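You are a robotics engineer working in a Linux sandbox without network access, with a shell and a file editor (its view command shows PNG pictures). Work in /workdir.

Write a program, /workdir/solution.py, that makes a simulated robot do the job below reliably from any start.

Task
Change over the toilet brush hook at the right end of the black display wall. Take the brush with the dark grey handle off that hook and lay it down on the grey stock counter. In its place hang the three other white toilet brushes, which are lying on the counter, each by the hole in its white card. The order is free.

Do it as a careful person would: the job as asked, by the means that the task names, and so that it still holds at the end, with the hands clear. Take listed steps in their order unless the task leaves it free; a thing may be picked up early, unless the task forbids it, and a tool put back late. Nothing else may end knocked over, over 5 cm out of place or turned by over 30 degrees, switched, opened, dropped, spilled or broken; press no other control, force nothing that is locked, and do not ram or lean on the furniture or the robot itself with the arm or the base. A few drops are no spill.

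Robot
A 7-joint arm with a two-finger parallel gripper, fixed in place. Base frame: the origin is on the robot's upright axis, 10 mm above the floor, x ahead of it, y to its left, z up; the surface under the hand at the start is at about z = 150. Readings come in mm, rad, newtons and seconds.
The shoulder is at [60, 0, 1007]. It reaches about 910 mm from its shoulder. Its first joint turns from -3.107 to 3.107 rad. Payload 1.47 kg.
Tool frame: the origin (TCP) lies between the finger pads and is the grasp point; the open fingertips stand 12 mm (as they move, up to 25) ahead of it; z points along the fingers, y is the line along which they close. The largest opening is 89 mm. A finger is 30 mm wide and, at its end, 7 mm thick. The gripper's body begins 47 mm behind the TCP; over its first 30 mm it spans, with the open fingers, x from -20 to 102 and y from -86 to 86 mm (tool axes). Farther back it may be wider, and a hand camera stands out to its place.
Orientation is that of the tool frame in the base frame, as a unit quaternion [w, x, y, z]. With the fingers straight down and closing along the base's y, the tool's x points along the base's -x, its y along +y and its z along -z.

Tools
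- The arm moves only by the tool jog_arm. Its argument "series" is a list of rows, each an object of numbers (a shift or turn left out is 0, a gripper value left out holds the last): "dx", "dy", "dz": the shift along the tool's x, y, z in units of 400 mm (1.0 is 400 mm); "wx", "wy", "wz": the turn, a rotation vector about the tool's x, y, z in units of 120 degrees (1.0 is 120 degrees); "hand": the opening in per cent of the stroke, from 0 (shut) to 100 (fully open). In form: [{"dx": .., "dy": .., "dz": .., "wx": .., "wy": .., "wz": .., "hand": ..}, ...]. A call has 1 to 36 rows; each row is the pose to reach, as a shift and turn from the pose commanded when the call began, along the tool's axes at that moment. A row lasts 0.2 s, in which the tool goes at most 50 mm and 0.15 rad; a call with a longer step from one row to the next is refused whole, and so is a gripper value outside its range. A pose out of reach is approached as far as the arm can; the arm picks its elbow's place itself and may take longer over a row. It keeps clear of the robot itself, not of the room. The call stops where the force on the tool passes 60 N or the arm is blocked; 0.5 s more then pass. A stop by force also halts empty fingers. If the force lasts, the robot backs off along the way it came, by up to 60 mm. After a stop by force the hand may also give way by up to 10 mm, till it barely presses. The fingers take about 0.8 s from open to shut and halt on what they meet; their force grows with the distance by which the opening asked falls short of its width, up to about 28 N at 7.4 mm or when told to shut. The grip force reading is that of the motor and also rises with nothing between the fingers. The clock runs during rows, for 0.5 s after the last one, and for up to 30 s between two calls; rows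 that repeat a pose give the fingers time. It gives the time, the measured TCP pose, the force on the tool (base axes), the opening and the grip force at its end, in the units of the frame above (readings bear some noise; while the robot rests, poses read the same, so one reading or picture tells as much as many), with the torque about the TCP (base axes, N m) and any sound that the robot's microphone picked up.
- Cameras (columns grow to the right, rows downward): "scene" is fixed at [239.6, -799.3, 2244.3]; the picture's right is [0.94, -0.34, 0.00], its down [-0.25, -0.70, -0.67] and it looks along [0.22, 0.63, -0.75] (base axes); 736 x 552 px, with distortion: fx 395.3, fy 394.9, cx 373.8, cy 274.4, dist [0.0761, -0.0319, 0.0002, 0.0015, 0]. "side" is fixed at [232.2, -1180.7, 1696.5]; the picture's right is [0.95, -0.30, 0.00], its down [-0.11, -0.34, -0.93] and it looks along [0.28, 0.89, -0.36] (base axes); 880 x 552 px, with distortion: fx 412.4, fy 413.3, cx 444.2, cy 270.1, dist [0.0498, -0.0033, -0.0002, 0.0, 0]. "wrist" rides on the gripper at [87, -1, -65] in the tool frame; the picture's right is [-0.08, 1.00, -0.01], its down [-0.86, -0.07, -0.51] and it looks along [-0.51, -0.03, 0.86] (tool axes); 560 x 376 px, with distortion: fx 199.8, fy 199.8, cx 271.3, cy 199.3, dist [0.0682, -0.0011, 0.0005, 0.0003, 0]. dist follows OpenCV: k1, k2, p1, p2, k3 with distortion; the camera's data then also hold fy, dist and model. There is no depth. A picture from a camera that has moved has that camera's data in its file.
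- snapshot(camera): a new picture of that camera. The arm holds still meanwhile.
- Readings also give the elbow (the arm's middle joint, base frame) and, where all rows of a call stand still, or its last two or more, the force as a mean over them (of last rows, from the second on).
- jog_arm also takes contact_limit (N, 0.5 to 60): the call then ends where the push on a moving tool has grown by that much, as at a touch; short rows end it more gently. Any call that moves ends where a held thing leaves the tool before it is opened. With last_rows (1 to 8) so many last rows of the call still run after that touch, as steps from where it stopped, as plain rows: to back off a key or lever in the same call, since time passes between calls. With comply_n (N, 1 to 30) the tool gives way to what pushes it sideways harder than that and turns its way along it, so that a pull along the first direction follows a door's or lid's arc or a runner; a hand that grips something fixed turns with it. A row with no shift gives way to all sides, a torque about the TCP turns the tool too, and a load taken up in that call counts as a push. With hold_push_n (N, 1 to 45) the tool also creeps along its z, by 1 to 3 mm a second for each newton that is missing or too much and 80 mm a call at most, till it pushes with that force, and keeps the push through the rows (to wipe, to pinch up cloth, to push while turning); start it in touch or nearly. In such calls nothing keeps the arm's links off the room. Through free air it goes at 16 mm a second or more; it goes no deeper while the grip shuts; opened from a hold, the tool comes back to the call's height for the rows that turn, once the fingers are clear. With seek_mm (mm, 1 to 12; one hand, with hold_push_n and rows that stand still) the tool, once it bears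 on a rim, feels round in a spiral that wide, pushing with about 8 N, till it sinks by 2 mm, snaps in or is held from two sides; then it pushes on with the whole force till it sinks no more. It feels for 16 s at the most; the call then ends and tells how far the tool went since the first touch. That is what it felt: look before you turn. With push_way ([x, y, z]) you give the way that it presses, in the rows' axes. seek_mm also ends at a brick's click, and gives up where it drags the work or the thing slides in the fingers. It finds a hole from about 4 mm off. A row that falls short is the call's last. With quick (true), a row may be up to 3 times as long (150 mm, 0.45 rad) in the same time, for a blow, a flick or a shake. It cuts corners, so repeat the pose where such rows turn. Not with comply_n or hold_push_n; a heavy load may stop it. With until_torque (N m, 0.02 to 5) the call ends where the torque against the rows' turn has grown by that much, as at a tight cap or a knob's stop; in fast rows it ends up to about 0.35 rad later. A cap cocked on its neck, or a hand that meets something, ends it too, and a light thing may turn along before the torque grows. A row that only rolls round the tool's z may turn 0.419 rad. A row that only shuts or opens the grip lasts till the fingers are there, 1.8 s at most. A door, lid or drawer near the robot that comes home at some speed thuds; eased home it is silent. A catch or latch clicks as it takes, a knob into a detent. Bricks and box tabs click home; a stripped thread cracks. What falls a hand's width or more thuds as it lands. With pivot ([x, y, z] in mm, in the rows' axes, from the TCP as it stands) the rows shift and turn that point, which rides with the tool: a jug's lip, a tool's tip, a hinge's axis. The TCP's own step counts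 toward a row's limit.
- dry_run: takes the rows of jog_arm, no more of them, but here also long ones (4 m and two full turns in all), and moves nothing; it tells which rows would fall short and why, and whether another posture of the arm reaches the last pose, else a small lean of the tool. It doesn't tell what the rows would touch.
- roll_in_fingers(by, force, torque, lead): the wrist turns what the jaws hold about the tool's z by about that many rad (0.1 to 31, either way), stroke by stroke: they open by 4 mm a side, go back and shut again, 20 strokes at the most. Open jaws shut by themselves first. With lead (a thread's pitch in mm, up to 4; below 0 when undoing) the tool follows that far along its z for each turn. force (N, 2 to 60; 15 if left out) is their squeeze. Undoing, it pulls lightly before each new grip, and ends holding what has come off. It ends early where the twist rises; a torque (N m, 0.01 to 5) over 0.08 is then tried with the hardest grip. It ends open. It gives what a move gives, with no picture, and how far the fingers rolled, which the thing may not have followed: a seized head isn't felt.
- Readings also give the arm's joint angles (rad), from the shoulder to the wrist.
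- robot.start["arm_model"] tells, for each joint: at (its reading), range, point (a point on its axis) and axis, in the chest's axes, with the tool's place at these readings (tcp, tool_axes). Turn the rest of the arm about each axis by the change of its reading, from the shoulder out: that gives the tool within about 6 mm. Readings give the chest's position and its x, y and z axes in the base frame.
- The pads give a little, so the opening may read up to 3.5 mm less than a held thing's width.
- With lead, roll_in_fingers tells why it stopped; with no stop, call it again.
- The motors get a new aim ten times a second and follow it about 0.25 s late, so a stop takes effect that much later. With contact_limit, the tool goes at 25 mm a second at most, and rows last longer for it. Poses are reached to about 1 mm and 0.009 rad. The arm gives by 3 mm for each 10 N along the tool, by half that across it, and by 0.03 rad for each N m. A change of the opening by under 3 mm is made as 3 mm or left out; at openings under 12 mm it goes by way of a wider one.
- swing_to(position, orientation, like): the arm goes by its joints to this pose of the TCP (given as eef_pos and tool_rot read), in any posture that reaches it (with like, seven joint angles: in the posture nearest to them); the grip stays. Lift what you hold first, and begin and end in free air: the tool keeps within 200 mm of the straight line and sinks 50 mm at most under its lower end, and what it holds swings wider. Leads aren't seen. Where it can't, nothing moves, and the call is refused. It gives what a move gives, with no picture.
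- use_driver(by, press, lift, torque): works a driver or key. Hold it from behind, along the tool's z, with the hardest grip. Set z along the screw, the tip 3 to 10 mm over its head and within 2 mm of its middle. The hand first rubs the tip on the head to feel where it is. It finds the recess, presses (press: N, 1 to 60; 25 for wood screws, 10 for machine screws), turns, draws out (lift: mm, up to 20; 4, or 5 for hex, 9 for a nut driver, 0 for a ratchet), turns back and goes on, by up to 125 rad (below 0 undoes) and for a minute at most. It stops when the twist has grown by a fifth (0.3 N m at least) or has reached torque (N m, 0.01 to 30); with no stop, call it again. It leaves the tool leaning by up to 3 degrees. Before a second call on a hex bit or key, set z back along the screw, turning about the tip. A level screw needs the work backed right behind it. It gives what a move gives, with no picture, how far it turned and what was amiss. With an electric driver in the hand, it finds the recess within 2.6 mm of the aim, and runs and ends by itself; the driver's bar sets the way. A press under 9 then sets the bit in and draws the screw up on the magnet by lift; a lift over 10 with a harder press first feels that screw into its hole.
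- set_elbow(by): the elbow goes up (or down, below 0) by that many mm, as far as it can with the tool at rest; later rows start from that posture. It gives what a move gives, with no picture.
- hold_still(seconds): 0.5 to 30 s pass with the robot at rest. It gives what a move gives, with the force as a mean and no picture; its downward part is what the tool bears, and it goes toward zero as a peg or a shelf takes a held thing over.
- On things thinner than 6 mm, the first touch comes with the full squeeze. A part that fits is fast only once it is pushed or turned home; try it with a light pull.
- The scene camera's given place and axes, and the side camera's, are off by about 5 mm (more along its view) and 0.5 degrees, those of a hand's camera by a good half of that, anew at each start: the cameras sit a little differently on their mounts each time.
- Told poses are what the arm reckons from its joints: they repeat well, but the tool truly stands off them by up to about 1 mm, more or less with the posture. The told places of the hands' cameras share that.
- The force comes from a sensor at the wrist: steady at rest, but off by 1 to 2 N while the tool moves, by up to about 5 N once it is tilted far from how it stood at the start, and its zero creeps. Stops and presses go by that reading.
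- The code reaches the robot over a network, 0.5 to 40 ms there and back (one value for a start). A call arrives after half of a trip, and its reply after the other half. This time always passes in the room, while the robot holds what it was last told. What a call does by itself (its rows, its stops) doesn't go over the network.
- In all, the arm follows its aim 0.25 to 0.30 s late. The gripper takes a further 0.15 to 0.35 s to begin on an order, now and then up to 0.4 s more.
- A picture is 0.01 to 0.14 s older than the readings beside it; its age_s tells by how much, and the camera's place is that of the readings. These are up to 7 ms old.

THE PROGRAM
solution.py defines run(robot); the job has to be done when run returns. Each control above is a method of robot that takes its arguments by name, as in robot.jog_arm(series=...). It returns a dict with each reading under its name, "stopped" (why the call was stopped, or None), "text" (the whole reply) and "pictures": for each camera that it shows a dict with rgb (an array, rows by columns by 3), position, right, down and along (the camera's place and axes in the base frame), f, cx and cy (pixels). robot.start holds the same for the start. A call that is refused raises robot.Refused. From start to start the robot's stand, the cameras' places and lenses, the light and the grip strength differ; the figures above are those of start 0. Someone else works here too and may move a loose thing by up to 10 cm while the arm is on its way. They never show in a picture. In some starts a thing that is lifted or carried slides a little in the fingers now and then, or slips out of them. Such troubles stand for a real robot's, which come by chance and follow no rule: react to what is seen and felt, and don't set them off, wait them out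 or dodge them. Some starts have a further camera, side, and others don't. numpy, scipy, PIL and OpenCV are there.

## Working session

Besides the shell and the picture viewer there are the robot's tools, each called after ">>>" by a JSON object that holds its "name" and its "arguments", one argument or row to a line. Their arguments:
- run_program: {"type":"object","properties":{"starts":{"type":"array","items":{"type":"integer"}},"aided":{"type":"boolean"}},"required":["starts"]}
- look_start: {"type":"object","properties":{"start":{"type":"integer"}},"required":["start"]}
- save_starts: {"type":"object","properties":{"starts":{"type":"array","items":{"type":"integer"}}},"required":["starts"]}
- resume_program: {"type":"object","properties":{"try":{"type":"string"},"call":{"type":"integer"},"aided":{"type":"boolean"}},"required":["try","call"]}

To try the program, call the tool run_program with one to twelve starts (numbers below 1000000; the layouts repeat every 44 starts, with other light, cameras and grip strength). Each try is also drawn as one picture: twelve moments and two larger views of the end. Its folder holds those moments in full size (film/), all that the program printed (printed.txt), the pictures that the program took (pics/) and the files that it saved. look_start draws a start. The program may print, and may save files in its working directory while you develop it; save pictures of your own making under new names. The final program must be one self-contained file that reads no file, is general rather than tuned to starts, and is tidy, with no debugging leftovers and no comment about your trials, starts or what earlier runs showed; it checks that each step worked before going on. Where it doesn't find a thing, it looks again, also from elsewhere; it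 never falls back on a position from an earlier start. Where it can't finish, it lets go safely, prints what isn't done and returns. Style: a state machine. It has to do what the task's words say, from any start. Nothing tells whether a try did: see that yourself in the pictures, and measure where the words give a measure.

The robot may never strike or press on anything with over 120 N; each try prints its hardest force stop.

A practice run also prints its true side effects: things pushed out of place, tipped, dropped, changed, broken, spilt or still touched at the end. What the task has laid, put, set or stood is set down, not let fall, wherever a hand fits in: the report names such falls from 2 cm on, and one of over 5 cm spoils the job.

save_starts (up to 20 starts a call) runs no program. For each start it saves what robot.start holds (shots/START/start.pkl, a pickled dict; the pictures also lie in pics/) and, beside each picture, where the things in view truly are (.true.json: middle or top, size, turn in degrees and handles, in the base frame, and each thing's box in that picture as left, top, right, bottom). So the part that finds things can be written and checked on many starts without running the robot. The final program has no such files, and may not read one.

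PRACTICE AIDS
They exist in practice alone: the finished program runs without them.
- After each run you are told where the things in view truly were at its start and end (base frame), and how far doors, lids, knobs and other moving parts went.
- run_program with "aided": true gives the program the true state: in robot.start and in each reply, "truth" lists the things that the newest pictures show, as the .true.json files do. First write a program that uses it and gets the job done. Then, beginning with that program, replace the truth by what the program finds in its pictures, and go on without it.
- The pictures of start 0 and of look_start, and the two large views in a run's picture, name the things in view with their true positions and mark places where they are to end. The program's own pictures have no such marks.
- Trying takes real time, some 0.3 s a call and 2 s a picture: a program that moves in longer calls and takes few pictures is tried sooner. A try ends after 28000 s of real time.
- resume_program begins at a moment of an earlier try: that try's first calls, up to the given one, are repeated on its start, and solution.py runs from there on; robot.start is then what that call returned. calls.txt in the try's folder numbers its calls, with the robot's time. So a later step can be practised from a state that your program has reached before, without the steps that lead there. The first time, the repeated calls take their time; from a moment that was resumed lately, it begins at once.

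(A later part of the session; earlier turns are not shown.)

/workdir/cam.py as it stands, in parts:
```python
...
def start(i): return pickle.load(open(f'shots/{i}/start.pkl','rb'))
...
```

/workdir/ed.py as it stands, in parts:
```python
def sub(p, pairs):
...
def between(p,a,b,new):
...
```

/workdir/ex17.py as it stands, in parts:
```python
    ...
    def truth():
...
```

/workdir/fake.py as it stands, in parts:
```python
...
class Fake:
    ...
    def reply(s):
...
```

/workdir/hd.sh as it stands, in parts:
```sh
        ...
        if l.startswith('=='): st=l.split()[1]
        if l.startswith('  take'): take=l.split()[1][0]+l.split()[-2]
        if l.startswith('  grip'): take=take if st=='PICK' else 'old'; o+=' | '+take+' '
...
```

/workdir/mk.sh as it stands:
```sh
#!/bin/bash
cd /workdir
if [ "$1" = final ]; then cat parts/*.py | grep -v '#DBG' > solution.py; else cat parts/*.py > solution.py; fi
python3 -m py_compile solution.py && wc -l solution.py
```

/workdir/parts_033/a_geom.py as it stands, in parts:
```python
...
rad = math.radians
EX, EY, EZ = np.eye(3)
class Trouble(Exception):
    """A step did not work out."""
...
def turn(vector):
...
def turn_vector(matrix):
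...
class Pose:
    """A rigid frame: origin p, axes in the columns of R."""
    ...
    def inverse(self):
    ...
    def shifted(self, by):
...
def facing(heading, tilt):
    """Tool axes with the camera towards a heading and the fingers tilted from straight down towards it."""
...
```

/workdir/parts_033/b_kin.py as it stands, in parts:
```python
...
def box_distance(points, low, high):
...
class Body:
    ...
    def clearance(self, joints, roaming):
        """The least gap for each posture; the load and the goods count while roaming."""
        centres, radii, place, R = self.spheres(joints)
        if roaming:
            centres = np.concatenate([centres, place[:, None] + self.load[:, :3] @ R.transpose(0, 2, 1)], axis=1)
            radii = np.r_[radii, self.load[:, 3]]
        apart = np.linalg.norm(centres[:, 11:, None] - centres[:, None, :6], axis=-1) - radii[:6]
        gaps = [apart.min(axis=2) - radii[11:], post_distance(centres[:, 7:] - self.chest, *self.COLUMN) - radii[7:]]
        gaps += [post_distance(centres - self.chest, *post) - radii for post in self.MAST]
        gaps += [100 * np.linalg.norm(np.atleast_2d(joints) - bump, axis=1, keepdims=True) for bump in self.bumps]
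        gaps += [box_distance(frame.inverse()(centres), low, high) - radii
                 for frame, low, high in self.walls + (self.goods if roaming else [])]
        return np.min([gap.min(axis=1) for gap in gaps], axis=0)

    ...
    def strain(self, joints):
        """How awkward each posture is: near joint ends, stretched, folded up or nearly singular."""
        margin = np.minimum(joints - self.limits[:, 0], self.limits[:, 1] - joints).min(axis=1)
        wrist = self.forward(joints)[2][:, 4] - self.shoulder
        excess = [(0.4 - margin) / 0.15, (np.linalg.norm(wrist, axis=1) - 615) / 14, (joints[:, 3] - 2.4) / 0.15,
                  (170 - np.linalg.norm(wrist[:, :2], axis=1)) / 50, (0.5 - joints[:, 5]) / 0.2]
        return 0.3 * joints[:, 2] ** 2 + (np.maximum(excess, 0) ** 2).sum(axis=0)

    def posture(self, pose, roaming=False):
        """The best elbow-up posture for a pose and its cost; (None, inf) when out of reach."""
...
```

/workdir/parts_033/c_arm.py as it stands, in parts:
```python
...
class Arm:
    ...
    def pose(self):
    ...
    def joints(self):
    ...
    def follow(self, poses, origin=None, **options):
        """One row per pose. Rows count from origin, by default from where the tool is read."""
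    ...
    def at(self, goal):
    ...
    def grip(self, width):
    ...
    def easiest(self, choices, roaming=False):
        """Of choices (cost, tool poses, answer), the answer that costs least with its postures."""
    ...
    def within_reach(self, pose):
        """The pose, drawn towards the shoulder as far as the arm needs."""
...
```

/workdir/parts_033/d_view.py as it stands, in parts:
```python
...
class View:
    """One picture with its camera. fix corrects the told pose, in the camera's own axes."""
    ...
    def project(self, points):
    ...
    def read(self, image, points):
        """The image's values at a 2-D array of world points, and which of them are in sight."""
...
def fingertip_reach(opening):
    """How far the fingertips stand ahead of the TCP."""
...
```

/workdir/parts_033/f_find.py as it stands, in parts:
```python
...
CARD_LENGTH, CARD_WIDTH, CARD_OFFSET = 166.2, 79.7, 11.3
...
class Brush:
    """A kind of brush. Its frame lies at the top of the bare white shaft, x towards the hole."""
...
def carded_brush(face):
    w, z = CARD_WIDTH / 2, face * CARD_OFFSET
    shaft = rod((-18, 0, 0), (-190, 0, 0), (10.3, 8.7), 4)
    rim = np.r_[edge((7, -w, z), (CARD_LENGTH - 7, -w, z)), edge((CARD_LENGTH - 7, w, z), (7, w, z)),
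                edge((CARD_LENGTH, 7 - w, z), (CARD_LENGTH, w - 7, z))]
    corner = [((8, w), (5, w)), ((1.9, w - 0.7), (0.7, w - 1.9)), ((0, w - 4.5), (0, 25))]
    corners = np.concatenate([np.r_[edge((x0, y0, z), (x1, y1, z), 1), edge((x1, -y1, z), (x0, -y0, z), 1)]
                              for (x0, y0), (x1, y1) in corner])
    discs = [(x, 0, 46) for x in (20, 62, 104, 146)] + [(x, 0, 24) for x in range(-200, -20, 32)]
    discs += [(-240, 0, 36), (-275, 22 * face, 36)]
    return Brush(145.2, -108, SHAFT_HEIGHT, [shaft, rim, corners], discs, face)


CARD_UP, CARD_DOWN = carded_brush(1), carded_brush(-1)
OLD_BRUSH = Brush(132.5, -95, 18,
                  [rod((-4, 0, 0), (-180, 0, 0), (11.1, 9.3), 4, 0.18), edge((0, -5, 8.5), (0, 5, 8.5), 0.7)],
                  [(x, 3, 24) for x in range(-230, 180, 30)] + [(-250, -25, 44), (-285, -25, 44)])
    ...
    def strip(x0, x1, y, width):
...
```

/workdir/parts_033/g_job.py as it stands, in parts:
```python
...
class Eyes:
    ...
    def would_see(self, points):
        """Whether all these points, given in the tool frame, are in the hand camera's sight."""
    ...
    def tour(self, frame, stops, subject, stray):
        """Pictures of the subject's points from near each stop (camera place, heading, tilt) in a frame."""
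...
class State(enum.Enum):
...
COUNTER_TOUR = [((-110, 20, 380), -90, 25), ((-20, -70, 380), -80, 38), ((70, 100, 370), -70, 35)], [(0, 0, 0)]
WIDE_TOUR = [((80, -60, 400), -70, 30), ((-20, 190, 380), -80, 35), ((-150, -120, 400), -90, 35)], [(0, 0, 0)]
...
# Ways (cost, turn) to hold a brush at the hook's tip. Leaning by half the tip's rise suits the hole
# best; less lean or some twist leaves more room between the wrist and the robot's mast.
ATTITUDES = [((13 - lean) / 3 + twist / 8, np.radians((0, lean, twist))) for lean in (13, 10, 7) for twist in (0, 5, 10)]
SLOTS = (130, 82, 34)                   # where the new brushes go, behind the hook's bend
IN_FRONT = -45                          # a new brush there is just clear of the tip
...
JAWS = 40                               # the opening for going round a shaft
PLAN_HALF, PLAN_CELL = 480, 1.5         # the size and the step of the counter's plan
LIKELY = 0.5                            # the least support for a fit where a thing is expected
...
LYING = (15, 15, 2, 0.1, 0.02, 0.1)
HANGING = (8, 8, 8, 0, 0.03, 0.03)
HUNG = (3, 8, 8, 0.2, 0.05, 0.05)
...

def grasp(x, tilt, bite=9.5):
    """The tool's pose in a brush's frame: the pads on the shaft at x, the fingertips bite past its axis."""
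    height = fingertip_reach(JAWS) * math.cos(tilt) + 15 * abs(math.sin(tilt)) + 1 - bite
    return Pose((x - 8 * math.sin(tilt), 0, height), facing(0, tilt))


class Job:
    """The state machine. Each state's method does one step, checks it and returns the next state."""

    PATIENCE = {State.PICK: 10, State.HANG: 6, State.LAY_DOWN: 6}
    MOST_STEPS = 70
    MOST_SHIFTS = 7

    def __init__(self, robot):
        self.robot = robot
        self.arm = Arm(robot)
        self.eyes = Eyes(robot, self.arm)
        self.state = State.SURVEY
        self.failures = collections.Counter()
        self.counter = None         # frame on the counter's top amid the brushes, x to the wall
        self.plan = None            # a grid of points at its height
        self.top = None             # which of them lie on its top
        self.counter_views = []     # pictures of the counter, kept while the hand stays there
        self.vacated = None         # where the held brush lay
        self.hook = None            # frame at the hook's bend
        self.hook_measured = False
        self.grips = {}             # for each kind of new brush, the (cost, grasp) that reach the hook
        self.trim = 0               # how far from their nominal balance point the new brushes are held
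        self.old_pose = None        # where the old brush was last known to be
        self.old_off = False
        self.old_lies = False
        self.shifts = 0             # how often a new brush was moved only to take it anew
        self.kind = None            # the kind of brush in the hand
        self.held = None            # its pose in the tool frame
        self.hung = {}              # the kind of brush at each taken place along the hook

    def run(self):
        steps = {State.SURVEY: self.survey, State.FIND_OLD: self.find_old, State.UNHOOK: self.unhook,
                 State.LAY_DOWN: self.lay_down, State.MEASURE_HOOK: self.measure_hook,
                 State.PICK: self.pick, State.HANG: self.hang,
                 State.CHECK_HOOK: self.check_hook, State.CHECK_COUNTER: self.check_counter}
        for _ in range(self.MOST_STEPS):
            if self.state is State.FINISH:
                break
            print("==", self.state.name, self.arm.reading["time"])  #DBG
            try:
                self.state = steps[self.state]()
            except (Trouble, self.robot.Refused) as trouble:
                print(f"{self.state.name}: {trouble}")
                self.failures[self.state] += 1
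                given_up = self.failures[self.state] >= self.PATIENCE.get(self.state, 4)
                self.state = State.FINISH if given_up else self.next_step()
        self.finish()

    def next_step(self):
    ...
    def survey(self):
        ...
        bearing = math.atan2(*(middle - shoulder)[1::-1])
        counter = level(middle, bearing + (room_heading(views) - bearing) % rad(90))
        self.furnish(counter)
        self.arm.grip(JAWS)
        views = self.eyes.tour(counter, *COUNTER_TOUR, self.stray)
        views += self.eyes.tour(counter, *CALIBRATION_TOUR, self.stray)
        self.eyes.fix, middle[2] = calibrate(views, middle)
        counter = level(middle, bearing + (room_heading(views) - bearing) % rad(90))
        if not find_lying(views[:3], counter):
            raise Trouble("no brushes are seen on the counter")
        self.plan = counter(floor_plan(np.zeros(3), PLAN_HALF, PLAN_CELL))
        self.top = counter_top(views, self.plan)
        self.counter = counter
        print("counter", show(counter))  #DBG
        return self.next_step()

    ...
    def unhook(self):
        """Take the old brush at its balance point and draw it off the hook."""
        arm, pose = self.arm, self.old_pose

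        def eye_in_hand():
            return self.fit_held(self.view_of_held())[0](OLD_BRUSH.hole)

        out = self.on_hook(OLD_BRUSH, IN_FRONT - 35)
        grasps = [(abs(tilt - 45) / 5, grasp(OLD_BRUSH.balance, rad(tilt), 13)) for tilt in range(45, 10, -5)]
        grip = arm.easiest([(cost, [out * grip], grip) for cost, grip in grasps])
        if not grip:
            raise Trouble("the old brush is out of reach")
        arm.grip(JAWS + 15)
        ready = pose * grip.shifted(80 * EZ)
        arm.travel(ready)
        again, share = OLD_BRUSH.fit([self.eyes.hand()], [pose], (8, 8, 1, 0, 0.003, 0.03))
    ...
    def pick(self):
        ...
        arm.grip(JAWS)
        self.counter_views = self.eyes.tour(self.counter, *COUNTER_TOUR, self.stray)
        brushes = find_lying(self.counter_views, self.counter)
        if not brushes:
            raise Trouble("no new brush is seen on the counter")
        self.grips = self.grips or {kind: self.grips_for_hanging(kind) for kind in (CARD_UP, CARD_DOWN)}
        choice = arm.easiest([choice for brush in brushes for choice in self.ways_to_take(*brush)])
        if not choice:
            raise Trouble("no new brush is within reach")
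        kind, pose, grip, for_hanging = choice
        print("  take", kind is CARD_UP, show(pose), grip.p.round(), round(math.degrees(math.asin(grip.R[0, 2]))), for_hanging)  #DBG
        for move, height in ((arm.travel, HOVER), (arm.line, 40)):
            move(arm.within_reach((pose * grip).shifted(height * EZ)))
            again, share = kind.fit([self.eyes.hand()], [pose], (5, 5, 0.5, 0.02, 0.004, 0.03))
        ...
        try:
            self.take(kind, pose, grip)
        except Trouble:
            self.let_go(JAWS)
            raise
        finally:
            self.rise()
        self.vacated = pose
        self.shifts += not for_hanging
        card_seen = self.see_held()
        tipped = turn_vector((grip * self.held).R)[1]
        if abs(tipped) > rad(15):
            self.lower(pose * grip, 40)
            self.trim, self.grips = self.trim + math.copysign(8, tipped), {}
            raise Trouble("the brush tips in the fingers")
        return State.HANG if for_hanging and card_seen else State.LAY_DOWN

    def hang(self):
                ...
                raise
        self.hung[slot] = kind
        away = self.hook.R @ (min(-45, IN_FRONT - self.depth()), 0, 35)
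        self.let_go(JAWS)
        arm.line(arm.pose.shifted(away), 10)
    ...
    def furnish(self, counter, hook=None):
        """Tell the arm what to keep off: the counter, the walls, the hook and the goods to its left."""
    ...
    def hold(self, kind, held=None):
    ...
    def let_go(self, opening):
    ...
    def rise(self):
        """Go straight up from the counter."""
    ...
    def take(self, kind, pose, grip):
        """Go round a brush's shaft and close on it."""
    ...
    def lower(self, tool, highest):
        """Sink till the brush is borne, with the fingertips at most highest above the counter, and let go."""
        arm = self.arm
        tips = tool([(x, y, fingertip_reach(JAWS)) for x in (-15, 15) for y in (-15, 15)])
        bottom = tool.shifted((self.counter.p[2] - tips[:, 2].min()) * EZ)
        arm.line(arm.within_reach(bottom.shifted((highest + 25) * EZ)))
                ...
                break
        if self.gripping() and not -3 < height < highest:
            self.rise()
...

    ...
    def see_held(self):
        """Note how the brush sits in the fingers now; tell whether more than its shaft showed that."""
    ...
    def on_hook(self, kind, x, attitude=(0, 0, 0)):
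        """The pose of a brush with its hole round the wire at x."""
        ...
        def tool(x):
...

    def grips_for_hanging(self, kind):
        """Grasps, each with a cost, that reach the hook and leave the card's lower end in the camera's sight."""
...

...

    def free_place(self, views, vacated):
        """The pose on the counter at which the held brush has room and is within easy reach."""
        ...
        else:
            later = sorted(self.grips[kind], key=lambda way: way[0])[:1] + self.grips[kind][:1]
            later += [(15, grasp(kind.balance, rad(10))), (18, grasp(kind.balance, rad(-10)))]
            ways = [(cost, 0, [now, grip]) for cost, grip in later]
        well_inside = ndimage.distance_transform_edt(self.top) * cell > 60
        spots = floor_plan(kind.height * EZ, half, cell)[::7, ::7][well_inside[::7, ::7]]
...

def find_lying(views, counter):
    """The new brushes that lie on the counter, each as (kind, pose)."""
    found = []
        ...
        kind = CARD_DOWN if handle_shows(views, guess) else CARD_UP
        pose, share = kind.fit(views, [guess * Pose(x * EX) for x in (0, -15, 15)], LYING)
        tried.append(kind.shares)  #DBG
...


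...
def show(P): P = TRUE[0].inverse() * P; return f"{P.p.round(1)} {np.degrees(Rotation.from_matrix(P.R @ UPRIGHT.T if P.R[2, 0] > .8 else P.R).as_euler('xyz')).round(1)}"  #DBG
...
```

```bash
cd /workdir && cat fake.py | head -90; cat fk.sh
```

```text
# offline motion check: kinematic robot, perception replaced by truth
exec(open('dev.py').read())
import io,contextlib,re
os.makedirs('/tmp/fk',exist_ok=True)
def quat(R): x,y,z,w=Rotation.from_matrix(R).as_quat(); return [w,x,y,z]
class Fake:
    class Refused(Exception): pass
    def __init__(s,i):
        s.i=i; s.start=start(i); O,H,th=truth(i); s.F=F=Pose(O,H); s.b=Body(s.start); s.q=np.array(s.start['joint angles']); s.w=89; s.t=0
        s.b.walls=[(F,(-368,-1800,-1700),(228,-484,-775)),(F,(100,-450,-2000),(500,2000,1000)),(F,(228,-2000,-2000),(500,2000,1000)),(F,(-900,-10,-2000),(-395,1000,-480)),(F,(-45,105,-90),(200,200,400))]
        s.b.goods=[(F,(-153,-5,-10),(200,5,140)),(F,(-122,-45,-450),(200,40,0)),(F,(-368,-1800,-1700),(228,-484,-725))]
        s.M=pose_of(s.start).inverse()*View(s.start['pictures']['wrist']).pose
        bs=sorted([F.inverse()(o['centre']) for o in th if 'curved' in o['name']],key=lambda c:-c[1])
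        s.things=[[k,F*level((c[0],c[1]-5*sg,-738.5),rad(yaw))*Pose((67.5,0,0))] for c,yaw,k,sg in zip(bs,(0,180,180),(CARD_UP,CARD_UP,CARD_DOWN),(1,-1,1))]
        s.things.append([OLD_BRUSH,F*Pose((-111,3,-141),UPRIGHT)]); s.held=None; s.minc=999; s.mins=999; s.maxs=0; s.fz=0; s.path=0
    def pose(s): p,R,_,_=s.b.forward(s.q); return Pose(p[0],R[0])
    def reply(s):
        P=s.pose(); s.t+=1
        if s.held: s.held[0][1]=P*s.held[1]
        return {'eef_pos':P.p,'tool_rot':quat(P.R),'joint angles':s.q,'grip_width':s.w,'stopped':None,'time':s.t,'force':[0,0,s.fz],'gripper_force':0}
    def set_elbow(s,by):
        s.q=s.b.posture(s.pose())[0]; return s.reply()
    def hold_still(s,seconds): s.fz=0; return s.reply()
    def swing_to(s,position,orientation,like):
        q=np.array(like); path=np.linspace(s.q,q,20); s.b.load=s.job.arm.body.load; c=s.b.clearance(path,True).min(); s.path+=np.abs(q-s.q).max()
        if c<10:
            k=s.b.clearance(path,True).argmin(); ce,ra,pl,Rr=s.b.spheres(path[k:k+1]); ce=np.r_[ce[0],pl+s.b.load[:,:3]@Rr[0].T]; ra=np.r_[ra,s.b.load[:,3]]
            g=np.array([box_distance(f.inverse()(ce),lo,hi)-ra for f,lo,hi in s.b.walls+s.b.goods]); a,b=np.unravel_index(g.argmin(),g.shape)
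            print('!swing clearance',round(c),s.job.state.name,'k',k,'box',a,'sphere',b,s.F.inverse()(ce[b]).round(),round(g.min()),'call',s.t)
        s.mins=min(s.mins,c); s.q=q; return s.reply()
    def jog_arm(s,series,contact_limit=None):
        P=s.pose(); s.fz+=.5; last=Pose()
        for r in series:
            if 'hand' in r:
                s.w=r['hand']*.89; s.held=None
                if r['hand']==0: s.w=19; t=min(s.things,key=lambda t:np.linalg.norm(t[1](-100*EX)-P.p)); s.held=(t,P.inverse()*t[1])
            D=Pose(np.array([r.get(k,0) for k in('dx','dy','dz')])*400,turn(np.array([r.get(k,0) for k in('wx','wy','wz')])*rad(120)))
            st=last.inverse()*D; last=D
            if np.linalg.norm(st.p)>50 or np.linalg.norm(turn_vector(st.R))>.15: raise s.Refused('step')
            q=s.b.solve(P*D,s.q)
            if not len(q): print('!jog unreachable',s.job.state.name); break
            s.q=q[0]; c=s.b.clearance(q,False)[0]; s.minc=min(s.minc,c); s.maxs=max(s.maxs,s.b.strain(q)[0])
            if contact_limit==2.5 and (P*D*s.held[1]).p[2]<s.F.p[2]-750+s.held[0][0].height: return dict(s.reply(),stopped='touch')
        return s.reply()
    def snapshot(s,camera):
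        p=dict(s.start['pictures'][camera])
        if camera=='wrist':
            C=s.pose()*s.M; p.update(position=C.p,right=C.R[:,0],down=C.R[:,1],along=C.R[:,2])
        return {'pictures':{camera:p}}
_r=Arm._route
def _route(self,begin,end,bends):
    if bends==2 and not os.path.exists(f:='/tmp/fk/q_%d.pkl'%abs(hash(tuple(np.r_[begin,end].round(1))))):
        b=self.body; pickle.dump((self.robot.i,begin,end,[(f_.p,f_.R,l,h) for f_,l,h in b.walls],[(f_.p,f_.R,l,h) for f_,l,h in b.goods],b.load),open(f,'wb'))
    return _r(self,begin,end,bends)
Arm._route=_route
def go(i):
    r=Fake(i); F=r.F; TRUE[0]=F; G=globals()
    G['calibrate']=lambda v,c:(Pose(),F.p[2]-750)
    G['room_heading']=lambda v:F.yaw%rad(90)
    G['spot_lying']=lambda v,c,h:[(t[1],.3) for t in r.things[:3]]
    G['find_lying']=lambda v,c:[tuple(t) for t in r.things[:3] if t[1].p[2]<1000]
    G['spot_hanging']=lambda vs,*a:[(r.things[3][1].p,1)] if all(v.read(v.grey,r.things[3][1]([[(-80,0,0),(80,0,0)]]))[1].all() for v in vs) else []
    G['fit_hook']=lambda *a:(F*Pose((-133,0,-3.7)),1)
    def fit(k,views,poses,*a,**kw): k.shares=[]; return min((t[1] for t in r.things),key=lambda p:np.linalg.norm(p.p-poses[0].p)),1
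    Brush.fit=fit
    def bare(views,plan):
        h=F.inverse()(plan); b=(h[...,0]>-362)&(h[...,0]<222)&(h[...,1]<-490)&(h[...,1]>-915)
        for k,p in r.things:
            if p.p[2]<940:
                for d in k.discs: b&=np.linalg.norm((plan-p(d*(1,1,0)))[...,:2],axis=2)>d[2]
        return b,b|True
    G['bare_counter']=bare; G['counter_top']=lambda v,p:np.pad(np.ones(np.array(p.shape[:2])-100,bool),50)
    out=io.StringIO(); t=time.time(); os.chdir('/tmp/fk')
    with contextlib.redirect_stdout(out): r.job=j=Job(r); j.run()
    os.chdir('/workdir')
    L=out.getvalue().splitlines(); open(f'/tmp/fk/log{i}.txt','w').write(out.getvalue())
    print(f'#{i} hung {len(j.hung)} swing {r.mins:.0f} jog {r.minc:.0f} strain {r.maxs:.1f} calls {r.t} pics {j.eyes.count} path {r.path:.0f} vias {sum(l.startswith("VIA") for l in L)} cpu {time.time()-t:.0f}',' '.join(l.split(']')[-1].strip()[:4] for l in L if l.startswith("  take")),[l[15:-1] for l in L if l.startswith("  attitude") and "13.  0." not in l],flush=True)
    seen=set()
    for l in L:
        if re.match(r'[A-Z_]+:|!|VIA [23]|.*None$',l) and 'swing ' not in l[:9].replace('!swing','') and l not in seen and 'laid' not in l: print('    ',l); seen.add(l)
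for i in map(int,sys.argv[1:]): go(i)
#!/bin/bash
cd /workdir; export OMP_NUM_THREADS=1
a=(); b=(); i=0; for x in "$@"; do if (( i++ % 2 )); then b+=($x); else a+=($x); fi; done
(timeout 560 python3 fake.py "${a[@]}" > /tmp/f1 2>&1 &  timeout 560 python3 fake.py "${b[@]}" > /tmp/f2 2>&1; wait); cat /tmp/f1 /tmp/f2
```

```bash
cd /workdir && cat > t29.py <<'E'
exec(open('dev.py').read())
import io,contextlib
class Rb: pass
e=np.array([15,0,15.])
def g(x,t,dz=1.5): R=facing(0,t); return Pose(np.array([x,0,dz])-R@e,R)
for i in map(int,sys.argv[1:]):
    r=Rb(); r.start=start(i); O,H,th=truth(i); F=Pose(O,H); j=Job(r); j.hook=F*Pose((-133,0,-3.7)); j.counter=F*Pose((-100,-640,-750)); j.furnish(j.counter,j.hook)
    vis=[]
    for t in (45,50,55,60):
        G=g(-110,rad(t)); vis.append(max([x for x in range(-40,160,2) if j.eyes.would_see(G.inverse()([(x,y,11.3) for y in (-42,42)]))],default=-99))
    cost=[]
    for t in (40,45,50,55,60):
        G=g(-110,rad(t)); c=[(j.arm.body.posture(j.on_hook(CARD_UP,IN_FRONT,a)*G)[1],ex) for ex,a in ATTITUDES[::4]]; b=min(c,key=sum)
        cost.append(f"{b[0]:.1f}+{b[1]:.0f}/{j.arm.body.posture(j.on_hook(CARD_UP,130)*G)[1]:.1f}")
    print(i,vis,*cost,flush=True)
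E
export OMP_NUM_THREADS=1; (python3 t29.py $(seq 0 21) > /tmp/a & python3 t29.py $(seq 22 43) > /tmp/b; wait); cat /tmp/a /tmp/b
```

```text
0 [28, 50, 82, 134] 0.0+0/0.1 0.6+0/0.6 4.0+0/1.1 9.9+0/1.1 17.5+0/1.5
1 [0, 12, 28, 54] 0.0+0/0.0 0.6+0/0.0 3.9+0/0.0 9.5+0/0.1 16.9+0/0.1
2 [2, 14, 30, 56] 0.0+0/0.0 0.6+0/0.0 3.9+0/0.1 9.5+0/0.1 16.9+0/0.2
3 [20, 36, 62, 100] 0.0+0/0.0 0.6+0/0.0 3.9+0/0.0 9.5+0/0.1 16.9+0/0.2
4 [18, 38, 64, 104] 1.7+0/0.0 1.6+0/0.0 4.9+0/0.1 11.0+0/0.3 18.0+0/0.9
5 [34, 56, 88, 140] 0.0+0/0.3 0.6+0/0.5 3.9+0/1.1 9.6+0/1.5 17.0+0/1.9
6 [52, 80, 122, 158] 1.2+3/0.0 4.7+2/0.1 7.9+2/0.5 9.6+0/1.2 16.9+0/1.9
7 [4, 16, 34, 58] 0.0+0/0.0 0.6+0/0.1 3.9+0/0.3 9.6+0/0.5 16.9+0/0.6
8 [-8, 2, 16, 36] 0.0+0/0.0 0.6+0/0.0 3.9+0/0.0 9.6+0/0.1 17.0+0/0.1
9 [14, 32, 56, 96] 0.0+0/0.0 0.7+0/0.1 4.1+0/0.5 9.8+0/0.8 17.4+0/0.9
10 [6, 20, 40, 66] 0.5+0/0.0 1.2+0/0.1 4.8+0/0.5 10.8+0/0.8 18.6+0/1.2
11 [-2, 8, 24, 46] 0.1+0/0.0 0.7+0/0.2 4.2+0/0.6 10.2+0/0.4 17.9+0/2.4
12 [56, 86, 128, 158] 0.0+0/0.0 0.6+0/0.1 3.9+0/0.2 9.6+0/0.3 16.9+0/0.6
13 [26, 46, 76, 124] 0.0+0/0.0 0.6+0/0.1 4.0+0/0.4 9.7+0/1.1 17.2+0/0.9
14 [0, 12, 32, 60] 0.1+0/0.0 0.9+0/0.3 4.5+0/0.4 10.5+0/1.8 17.8+0/1.7
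15 [-16, -8, 6, 26] 0.0+0/0.0 0.6+0/0.1 4.0+0/0.5 9.8+0/1.2 17.3+0/1.0
16 [36, 58, 92, 144] 0.0+0/0.3 0.6+0/0.7 3.9+0/1.1 9.6+0/1.5 17.0+0/1.8
17 [6, 22, 44, 76] 0.0+0/0.0 0.8+0/0.1 4.1+0/0.4 10.0+0/1.2 17.7+0/1.1
18 [30, 50, 78, 124] 0.0+0/0.0 0.6+0/0.1 3.9+0/0.3 9.6+0/0.7 17.0+0/1.0
19 [42, 66, 102, 158] 0.0+0/0.1 0.6+0/0.6 3.9+0/0.9 9.7+0/1.2 17.0+0/1.4
20 [6, 20, 40, 70] 0.0+0/0.0 0.6+0/0.0 3.9+0/0.1 9.6+0/0.2 16.9+0/0.3
21 [48, 76, 120, 158] 0.1+0/0.0 0.8+0/0.0 4.3+0/0.0 10.4+0/0.2 17.7+0/0.4
22 [6, 22, 44, 76] 0.0+0/0.2 0.6+0/0.5 3.9+0/0.7 9.5+0/1.3 16.9+0/1.9
23 [4, 18, 38, 66] 0.0+0/0.0 0.6+0/0.3 4.0+0/0.7 9.7+0/0.8 17.2+0/1.2
24 [6, 20, 42, 74] 0.5+0/0.0 1.2+0/0.1 4.8+0/0.5 10.8+0/0.9 18.6+0/1.6
25 [40, 64, 100, 158] 0.0+0/0.0 0.6+0/0.0 3.9+0/0.1 9.6+0/0.2 16.9+0/0.3
26 [4, 16, 34, 60] 0.0+0/0.0 0.6+0/0.2 3.9+0/0.6 9.6+0/1.0 16.9+0/1.4
27 [48, 76, 120, 158] 0.0+0/0.0 0.6+0/0.1 3.9+0/0.3 9.6+0/0.6 16.9+0/0.9
28 [4, 20, 42, 74] 0.0+0/0.0 0.6+0/0.0 3.9+0/0.0 9.6+0/0.1 16.9+0/0.1
29 [42, 68, 106, 158] 0.0+0/0.0 0.6+0/0.2 3.9+0/0.4 9.5+0/0.8 16.9+0/1.4
30 [8, 22, 40, 68] 0.0+0/0.0 0.6+0/0.0 3.9+0/0.1 9.5+0/0.2 16.9+0/0.4
31 [8, 24, 44, 72] 0.3+2/0.0 1.7+0/0.0 3.9+0/0.1 9.6+0/0.3 16.9+0/0.7
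32 [6, 20, 40, 70] 0.0+0/0.3 0.6+0/0.6 3.9+0/1.0 9.6+0/1.6 17.0+0/2.1
33 [20, 38, 62, 100] 0.0+0/0.0 0.6+0/0.0 3.9+0/0.1 9.5+0/0.2 16.9+0/0.5
34 [-14, -4, 10, 30] 0.0+0/0.0 0.6+0/0.0 3.9+0/0.1 9.6+0/0.1 16.9+0/0.2
35 [44, 70, 106, 158] 0.0+0/0.1 0.6+0/0.3 3.9+0/0.4 9.6+0/0.8 16.9+0/1.4
36 [-14, -4, 8, 26] 0.0+0/0.1 0.6+0/0.4 3.9+0/0.6 9.5+0/0.8 16.9+0/1.2
37 [2, 16, 34, 62] 0.0+0/0.0 0.6+0/0.0 3.9+0/0.1 9.6+0/0.6 17.1+0/0.6
38 [-10, 0, 16, 36] 1.1+0/0.0 1.2+0/0.0 4.8+0/0.1 10.9+0/0.3 18.1+0/0.7
39 [16, 34, 58, 96] 0.0+0/0.0 0.6+0/0.3 4.0+0/0.8 9.9+0/1.7 17.5+0/1.6
40 [10, 28, 52, 90] 0.0+0/0.0 0.6+0/0.1 4.0+0/0.4 9.8+0/1.1 17.2+0/1.1
41 [6, 20, 40, 70] 0.0+0/0.0 0.6+0/0.1 3.9+0/0.2 9.6+0/0.4 16.9+0/0.8
42 [14, 30, 52, 84] 0.0+0/0.1 0.6+0/0.4 3.9+0/1.1 9.7+0/1.3 17.3+0/1.4
43 [14, 30, 54, 90] 0.0+0/0.0 0.6+0/0.2 3.9+0/0.5 9.6+0/0.7 17.0+0/1.0
```

```bash
cd /workdir && cat > t30.py <<'E'
exec(open('dev.py').read())
rows=[]
for i in range(60):
    st=start(i); O,H,th=truth(i); F=Pose(O,H)
    for n,p in st['pictures'].items():
        v=View(p); c=F.inverse()(v.pose.p); P=F((-395,-10,-480))
        px=v.project(P[None])[0]
        if 30<px[0]<v.rgb.shape[1]-30 and 30<px[1]<v.rgb.shape[0]-30 and (P-v.pose.p)@v.pose.R[:,2]>50: rows.append((i,n,c.round(),px.round(),v,F))
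pick=[min(rows,key=lambda r:r[2][0]),max(rows,key=lambda r:r[2][0] if r[1]!='wrist' else -1e9),min(rows,key=lambda r:r[2][2] if r[1]!='wrist' else 1e9),max(rows,key=lambda r:r[2][1] if r[1]!='wrist' else -1e9)]+[r for r in rows if r[1]=='wrist'][:2]
ims=[]
for i,n,c,px,v,F in pick:
    print(i,n,c,px)
    x0,y0=int(px[0])-60,int(px[1])-40; im=np.pad(v.rgb[...,::-1],((100,100),(100,100),(0,0)))[y0+100:y0+200,x0+100:x0+200]
    im=cv2.resize(np.uint8(16*np.sqrt(im)),None,fx=4,fy=4,interpolation=cv2.INTER_CUBIC)
    for P,col in (((-395,-10,-480),(0,0,255)),((-400,45,-505),(0,255,0))):
        q=(v.project(F(P)[None])[0]-(x0,y0)+.5)*4; cv2.circle(im,(int(q[0]),int(q[1])),3,col,-1)
    ims.append(im)
ims+=[ims[0]*0]*(6-len(ims))
cv2.imwrite('v/m.png',np.vstack([np.hstack(ims[:3]),np.hstack(ims[3:])]))
E
python3 t30.py
```

```text
50 side [-1879. -1653.   542.] [319. 318.]
28 scene [   98. -1057.   564.] [344. 217.]
13 side [ -502. -1383.  -105.] [314. 281.]
28 side [-758.  885.   72.] [504. 504.]
3 wrist [-500. -165. -363.] [324. 293.]
5 wrist [-508.  -95. -356.] [273. 260.]
```

View /workdir/v/m.png

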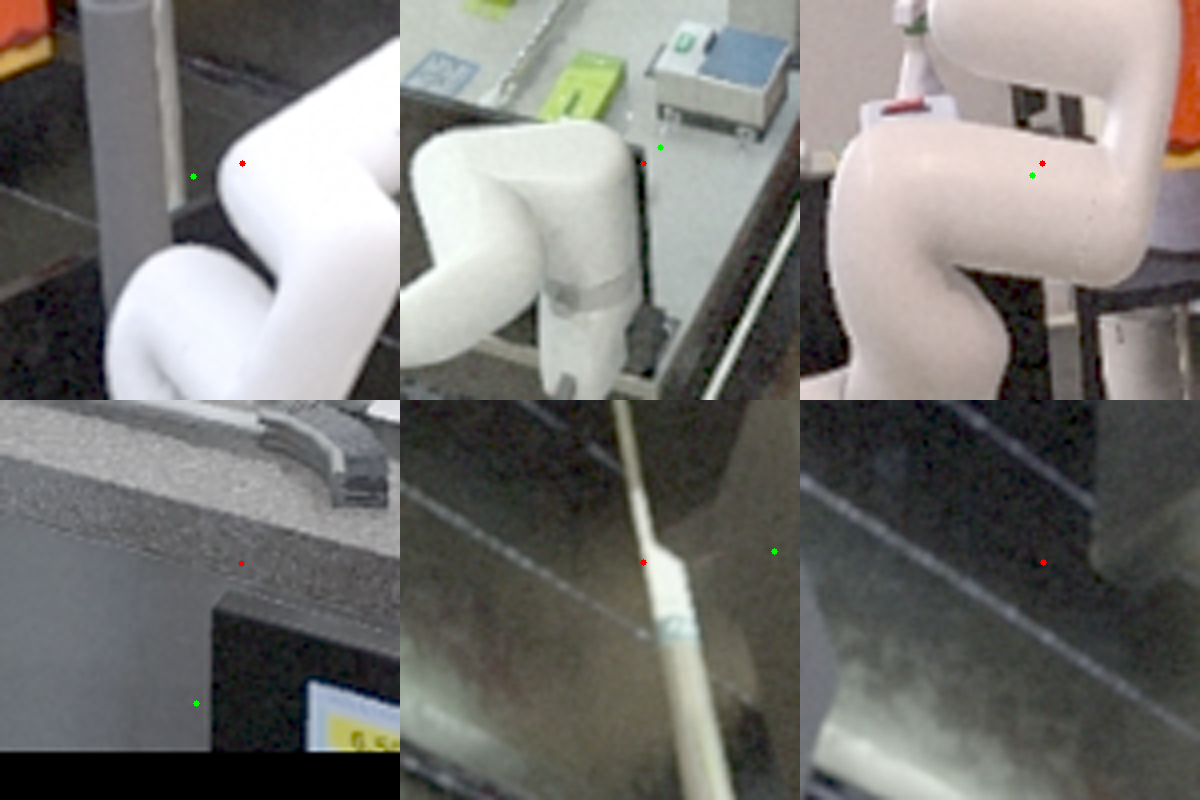

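```bash
cd /workdir && cat ed.py; cat > t31.py <<'E'
import glob,numpy as np
np.set_printoptions(precision=2,suppress=True,linewidth=200)
R=[]
for f in glob.glob('runs/03[2378]*/strides.txt'):
    for l in open(f):
        v=np.array(l.split(),float)
        if len(v)==21: R.append(v)
R=np.array(R); e=np.abs(R[:,14:]-R[:,7:14]).max(1); q=R[:,7:14]
print(len(R),(e>.3).sum())
for lo in np.arange(-1.6,-.5,.1):
    m=(q[:,1]>=lo)&(q[:,1]<lo+.1); print(round(lo,1),m.sum(),(e[m]>.3).sum(),(e[m]>.6).sum())
for r in R[e>.3][:24]: print(r[7:14],r[14:]-r[7:14])
E
python3 t31.py
```

```text
def sub(p, pairs):
    p='/workdir/parts/'+p+'.py'; s=open(p).read()
    for a,b in pairs:
        assert s.count(a)==1,(p,a,s.count(a))
        s=s.replace(a,b)
    open(p,'w').write(s)
def between(p,a,b,new):
    p='/workdir/parts/'+p+'.py'; s=open(p).read(); assert s.count(a)==1,a; i=s.index(a); j=s.index(b,i); open(p,'w').write(s[:i]+new+s[j:])
4043 33
-1.6 2 0 0
-1.5 7 2 2
-1.4 24 14 11
-1.3 33 5 1
-1.2 51 5 1
-1.1 83 4 0
-1.0 99 0 0
-0.9 156 0 0
-0.8 158 0 0
-0.7 236 0 0
-0.6 304 0 0
[-1.38 -0.05  0.    1.57 -0.38  1.4   1.07] [ 0.3  -0.   -0.29  0.   -0.01  0.    0.01]
[-1.22 -0.01 -0.41  1.42 -0.23  1.14 -0.66] [-0.3   0.    0.3  -0.    0.01 -0.   -0.01]
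[-1.11 -0.03 -0.49  1.31 -0.48  1.17 -0.44] [-0.39  0.    0.38  0.    0.02 -0.01 -0.01]
[ 1.46 -1.36 -0.3   1.95 -1.    0.8   0.3 ] [-0.37  0.12 -0.07  0.05  0.52 -0.24 -0.3 ]
[ 2.09 -1.2  -0.38  1.8  -2.55  1.25  1.02] [-1.8   0.64  0.11 -0.2   0.69 -1.11  0.87]
[ 1.12 -1.27 -0.56  2.01 -1.67  1.5   1.13] [-0.61  0.38 -0.06  0.02  0.48 -0.59 -0.07]
[ 1.58 -1.42 -0.04  1.92 -2.61  1.5   1.52] [-0.85  0.19 -0.32 -0.09  0.53 -0.58  0.47]
[ 0.36 -1.01  0.16  2.45 -1.91  1.03  1.95] [ 0.58  0.02 -0.23  0.04 -0.18  0.41 -0.16]
[ 0.64 -1.35  0.3   2.69 -2.    0.88  1.9 ] [ 0.43  0.09 -0.11  0.04 -0.09  0.35 -0.17]
[ 0.35 -1.02  0.17  2.42 -1.9   1.    1.98] [ 0.57  0.03 -0.2   0.03 -0.17  0.41 -0.16]
[ 0.29 -1.05  0.19  2.38 -1.36  0.84  1.64] [ 0.5   0.06 -0.14 -0.01 -0.23  0.39  0.03]
[ 0.46 -1.37  0.3   2.56 -1.51  0.65  1.54] [ 1.51  0.24 -0.34  0.06 -0.6   1.27 -0.26]
[ 1.26 -1.34 -0.53  2.27 -2.06  1.76  1.42] [-0.84  0.45  0.05 -0.04  0.47 -0.77  0.17]
[ 0.45 -1.09  0.2   2.44 -1.56  0.89  1.64] [ 0.46  0.06 -0.12  0.01 -0.17  0.37 -0.03]
[ 0.46 -1.37  0.3   2.56 -1.51  0.65  1.54] [ 0.52  0.14 -0.06  0.   -0.21  0.48 -0.03]
[ 1.74 -1.41  0.18  1.84 -2.67  1.47  1.31] [-0.91  0.05 -0.45 -0.1   0.59 -0.59  0.52]
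[-2.63 -1.35  0.6   1.94  0.99  1.89 -0.28] [ 0.65  0.45  0.09  0.08 -0.51 -0.47  0.41]
[-2.52 -1.17  0.58  1.96  0.81  1.74 -0.14] [ 0.4   0.22  0.    0.04 -0.29 -0.24  0.26]
[-2.63 -1.35  0.6   1.94  0.99  1.89 -0.28] [ 0.64  0.44  0.09  0.08 -0.5  -0.47  0.41]
[-2.42 -1.16  0.61  1.96  0.83  1.74 -0.14] [ 0.4   0.23  0.    0.04 -0.29 -0.24  0.25]
[-2.63 -1.35  0.6   1.94  0.99  1.89 -0.28] [ 0.65  0.45  0.09  0.08 -0.51 -0.47  0.41]
[-2.63 -1.35  0.6   1.94  0.99  1.89 -0.28] [ 0.65  0.45  0.09  0.07 -0.51 -0.46  0.42]
[-2.43 -1.2   0.63  1.96  0.86  1.74 -0.14] [ 0.36  0.23  0.02  0.04 -0.28 -0.24  0.23]
[-2.63 -1.35  0.6   1.94  0.99  1.89 -0.28] [ 0.63  0.43  0.09  0.07 -0.49 -0.46  0.4 ]
```

```bash
cd /workdir && cat > e1.py <<'E'
from ed import *
sub('b_kin',[
('''        """The least gap for each posture; the load and the goods count while roaming."""''',
 '''        """The least gap for each posture. Unless it is roaming, the hand may go among the goods."""'''),
('''        gaps += [box_distance(frame.inverse()(centres), low, high) - radii
                 for frame, low, high in self.walls + (self.goods if roaming else [])]
''','''        leeway = 0 if roaming else np.r_[[40] * 9, [math.inf] * len(self.HAND)]
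        for boxes, extra in ((self.walls, 0), (self.goods, leeway)):
            gaps += [box_distance(frame.inverse()(centres), low, high) - radii + extra for frame, low, high in boxes]
'''),
('''near joint ends, stretched, folded up or nearly singular."""''','''near joint ends, stretched, folded up, leaning back or nearly singular."""'''),
('''                  (170 - np.linalg.norm(wrist[:, :2], axis=1)) / 50, (0.5 - joints[:, 5]) / 0.2]''',
 '''                  (-1 - joints[:, 1]) / 0.1, (170 - np.linalg.norm(wrist[:, :2], axis=1)) / 50,
                  (0.5 - joints[:, 5]) / 0.2]'''),
])
between('g_job','def grasp(x, tilt, bite=9.5):','class Job:','''def grasp(x, tilt, depth):
    """The tool's pose in a brush's frame.

    The tapered shaft is pinched where it leaves the pads towards the hole: at x, depth behind the fingertips.
    """
    R = facing(0, tilt)
    return Pose(x * EX - R @ (15, 0, FINGERTIPS[0, 2] - depth), R)


def bite(grip):
    """How far the fingertips reach past the shaft's axis."""
    return -grip(FINGERTIPS)[:, 2].min()


class Pickup:
    """A way to take a lying brush, as tool poses in its frame.

    The counter lets the fingertips only just past the shaft's axis. Rocking the closed hand from the
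    first tilt to a greater one, while the brush's head rests on the counter, gives a deeper hold.
    """

    BITE = 9.5

    def __init__(self, x, first, last):
        depth = self.BITE / math.cos(first) - 30 * max(0.0, math.tan(first))
        self.close, self.hold = grasp(x, first, depth), grasp(x, last, depth)
        # The brush's card rises meanwhile, so the hand turns somewhat farther than the hold does.
        tilts = np.linspace(first, last + 0.14 * (last - first), 13)[1:] if last > first else ()
        grips = [grasp(x, tilt, depth) for tilt in tilts]
        self.rocking = [grip.shifted((bite(grip) - self.BITE + 1) * EZ) for grip in grips]
        self.ends = [self.close] + self.rocking[-1:]


''')
sub('g_job',[
('''# best; less lean or some twist leaves more room between the wrist and the robot's mast.
ATTITUDES = [((13 - lean) / 3 + twist / 8, np.radians((0, lean, twist))) for lean in (13, 10, 7) for twist in (0, 5, 10)]''',
'''# best; another lean or some twist may leave the wrist more room.
ATTITUDES = [(abs(13 - lean) / 3 + twist / 8, np.radians((0, lean, twist)))
             for lean in (13, 16, 10, 7) for twist in (0, 5, 10)]'''),
('''PLAN_HALF, PLAN_CELL = 480''','''FINGERTIPS = np.array([(x, y, fingertip_reach(19)) for x in (-15, 15) for y in (-15, 15)])      # round a shaft
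PLAN_HALF, PLAN_CELL = 480'''),
('''    PATIENCE = {State.PICK: 10, State.HANG: 6, State.LAY_DOWN: 6}
''','''    PATIENCE = 6        # failures of one state, counted anew after each brush that is hung
'''),
('''given_up = self.failures[self.state] >= self.PATIENCE.get(self.state, 4)
                self.state = State.FINISH if given_up else self.next_step()''',
 '''self.state = self.next_step() if self.failures[self.state] < self.PATIENCE else State.FINISH'''),
('''        self.grips = {}             # for each kind of new brush, the (cost, grasp) that reach the hook
        self.trim = 0               # how far from their nominal balance point the new brushes are held
''','''        self.pickups = {}           # for each kind of new brush, the (cost, Pickup) that reach the hook
'''),
('''grasp(OLD_BRUSH.balance, rad(tilt), 13)''','''grasp(OLD_BRUSH.balance + 3, rad(tilt), 6)'''),
('''        self.counter_views = self.eyes.tour(self.counter, *COUNTER_TOUR, self.stray)
        brushes = find_lying(self.counter_views, self.counter)
        if not brushes:
            raise Trouble("no new brush is seen on the counter")
        self.grips = self.grips or {kind: self.grips_for_hanging(kind) for kind in (CARD_UP, CARD_DOWN)}
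''','''        self.counter_views = self.eyes.tour(self.counter, *COUNTER_TOUR, self.stray)
        brushes = find_lying(self.counter_views, self.counter, LYING)
        if not brushes:
            self.counter_views += self.eyes.tour(self.counter, *WIDE_TOUR, self.stray)
            brushes = find_lying(self.counter_views, self.counter, PROPPED)
        if not brushes:
            raise Trouble("no new brush is seen on the counter")
        self.pickups = self.pickups or {kind: self.pickups_for_hanging(kind) for kind in (CARD_UP, CARD_DOWN)}
'''),
('''        kind, pose, grip, for_hanging = choice
        print("  take", kind is CARD_UP, show(pose), grip.p.round(), round(math.degrees(math.asin(grip.R[0, 2]))), for_hanging)  #DBG
''','''        kind, pose, pickup = choice
        print("  take", kind is CARD_UP, show(pose), "/".join(str(round(v)) for v in [math.degrees(math.asin(g.R[0, 2])) for g in (pickup.close, pickup.hold)] + [pickup.close((15, 0, 15))[0] - kind.balance]), bool(pickup.rocking))  #DBG
'''),
('''move(arm.within_reach((pose * grip).shifted(height * EZ)))''','''move(arm.within_reach((pose * pickup.close).shifted(height * EZ)))'''),
('''            self.take(kind, pose, grip)
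        except Trouble:
            self.let_go(JAWS)
            raise
        finally:
            self.rise()
        self.vacated = pose
        self.shifts += not for_hanging
        card_seen = self.see_held()
        tipped = turn_vector((grip * self.held).R)[1]
        if abs(tipped) > rad(15):
            self.lower(pose * grip, 40)
            self.trim, self.grips = self.trim + math.copysign(8, tipped), {}
            raise Trouble("the brush tips in the fingers")
        return State.HANG if for_hanging and card_seen else State.LAY_DOWN
''','''            self.take(kind, pose, pickup.close)
            if pickup.rocking and not arm.follow([pose * grip for grip in pickup.rocking], contact_limit=12):
                raise Trouble("the hand meets something as it rocks")
            print("  rocked", arm.reading["force"], arm.at(pose * pickup.ends[-1]), arm.joints, arm.body.clearance(arm.joints, False).round())  #DBG
        except Trouble:
            self.let_go(JAWS)
            raise
        finally:
            self.rise()
        self.vacated = pose
        self.shifts += not pickup.rocking
        self.hold(kind, pickup.hold.inverse())
        card_seen = self.see_held()
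        if abs(turn_vector((pickup.hold * self.held).R)[1]) > rad(20) or (pickup.rocking and not card_seen):
            self.lower(pose * pickup.ends[-1], 40)
            raise Trouble("the brush tips in the fingers")
        return State.HANG if pickup.rocking else State.LAY_DOWN
'''),
('''        self.hung[slot] = kind
''','''        self.hung[slot] = kind
        self.failures.clear()
'''),
('''        tips = tool([(x, y, fingertip_reach(JAWS)) for x in (-15, 15) for y in (-15, 15)])
        bottom = tool.shifted((self.counter.p[2] - tips[:, 2].min()) * EZ)''',
'''        bottom = tool.shifted((self.counter.p[2] - tool(FINGERTIPS)[:, 2].min()) * EZ)'''),
('''not -3 < height < highest''','''not -5 < height < highest'''),
('''            later = sorted(self.grips[kind], key=lambda way: way[0])[:1] + self.grips[kind][:1]
            later += [(15, grasp(kind.balance, rad(10))), (18, grasp(kind.balance, rad(-10)))]
            ways = [(cost, 0, [now, grip]) for cost, grip in later]
''','''            later = self.pickups[kind][:3] + [(20, Pickup(kind.balance, tilt, tilt)) for tilt in (-0.2, 0.2)]
            ways = [(cost, 0, [now] + pickup.ends) for cost, pickup in later]
'''),
('''def find_lying(views, counter):''','''def find_lying(views, counter, spread):'''),
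('''for x in (0, -15, 15)], LYING)''','''for x in (0, -15, 15)], spread)'''),
('''find_lying(views[:3], counter)''','''find_lying(views[:3], counter, LYING)'''),
('''HANGING = (8''','''PROPPED = (15, 15, 12, 0.3, 0.08, 0.1)
HANGING = (8'''),
])
between('g_job','    def grips_for_hanging(self, kind):','    def free_place(','''    def pickups_for_hanging(self, kind):
        """Pickups, cheapest first, that reach the hook and leave the card's lower end in the camera's sight."""
        corners = [(20, y, kind.face * CARD_OFFSET) for y in (-42, 42)]
        pickups = []
        for first, last in itertools.product((0, 10, 20), (30, 35, 40, 44, 48)):
            ways = ((shift, Pickup(kind.balance + shift, rad(first), rad(last))) for shift in range(-2, 30, 2))
            shift, pickup = next((way for way in ways if self.eyes.would_see(way[1].hold.inverse()(corners))), (0, None))
            if pickup:
                fronts = [(extra, self.on_hook(kind, IN_FRONT, attitude) * pickup.hold) for extra, attitude in ATTITUDES]
                best = self.arm.easiest([(extra, [front], (extra, front)) for extra, front in fronts])
                if best:
                    cost = max(0, shift) / 3 + first / 5 + abs(last - 44) / 5
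                    pickups.append((cost + best[0] + self.arm.body.posture(best[1])[1], pickup))
        return sorted(pickups, key=lambda way: way[0])

    def ways_to_take(self, kind, pose):
        """Choices of pickup for a lying brush; those that only serve to move it come last."""
        ways = list(self.pickups[kind])
        if self.shifts < self.MOST_SHIFTS:
            ways += [(30 + abs(tilt) / 10 + shift / 8, Pickup(kind.balance + shift, rad(tilt), rad(tilt)))
                     for tilt in range(-35, 36, 5) for shift in (0, 8, 16)]
        return [(cost, [pose * grip for grip in pickup.ends], (kind, pose, pickup)) for cost, pickup in ways]

''')
sub('f_find',[('Brush(145.2, -108,','Brush(145.2, -110,')])
E
python3 e1.py && ./mk.sh && python3 - <<'E'
s=open('/workdir/fake.py').read()
s=s.replace("""            if contact_limit==2.5""","""            if contact_limit==12 and r is series[-1]:
                G=s.held[1].inverse(); a=turn_vector(D.R)[1]/1.14; x=G((15,0,15))[0]; s.held=(s.held[0],(Pose(x*EX,turn(-abs(a)*EY))*Pose(-x*EX)*G).inverse())
            if contact_limit==2.5 and (P*D)(FINGERTIPS)[:,2].min()<s.F.p[2]-750: return dict(s.reply(),stopped='touch')
            if contact_limit==2.5""")
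s=s.replace("l.split(']')[-1].strip()[:4]","l.split()[-2]")
open('/workdir/fake.py','w').write(s)
E
./fk.sh 0 4 5 6 8 15 16 21 22 26 31 34 36 38
```

```text
1446 solution.py
Traceback (most recent call last):
  File "/workdir/fake.py", line 84, in <module>
    for i in map(int,sys.argv[1:]): go(i)
                                    ~~^^^
  File "/workdir/fake.py", line 77, in go
    with contextlib.redirect_stdout(out): r.job=j=Job(r); j.run()
                                                          ~~~~~^^
  File "/workdir/parts/g_job.py", line 177, in run
    self.state = steps[self.state]()
                 ~~~~~~~~~~~~~~~~~^^
  File "/workdir/parts/g_job.py", line 222, in survey
    if not find_lying(views[:3], counter, LYING):
           ~~~~~~~~~~^^^^^^^^^^^^^^^^^^^^^^^^^^^
TypeError: go.<locals>.<lambda>() takes 2 positional arguments but 3 were given
Traceback (most recent call last):
  File "/workdir/fake.py", line 84, in <module>
    for i in map(int,sys.argv[1:]): go(i)
                                    ~~^^^
  File "/workdir/fake.py", line 77, in go
    with contextlib.redirect_stdout(out): r.job=j=Job(r); j.run()
                                                          ~~~~~^^
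  File "/workdir/parts/g_job.py", line 177, in run
    self.state = steps[self.state]()
                 ~~~~~~~~~~~~~~~~~^^
  File "/workdir/parts/g_job.py", line 222, in survey
    if not find_lying(views[:3], counter, LYING):
           ~~~~~~~~~~^^^^^^^^^^^^^^^^^^^^^^^^^^^
TypeError: go.<locals>.<lambda>() takes 2 positional arguments but 3 were given
```

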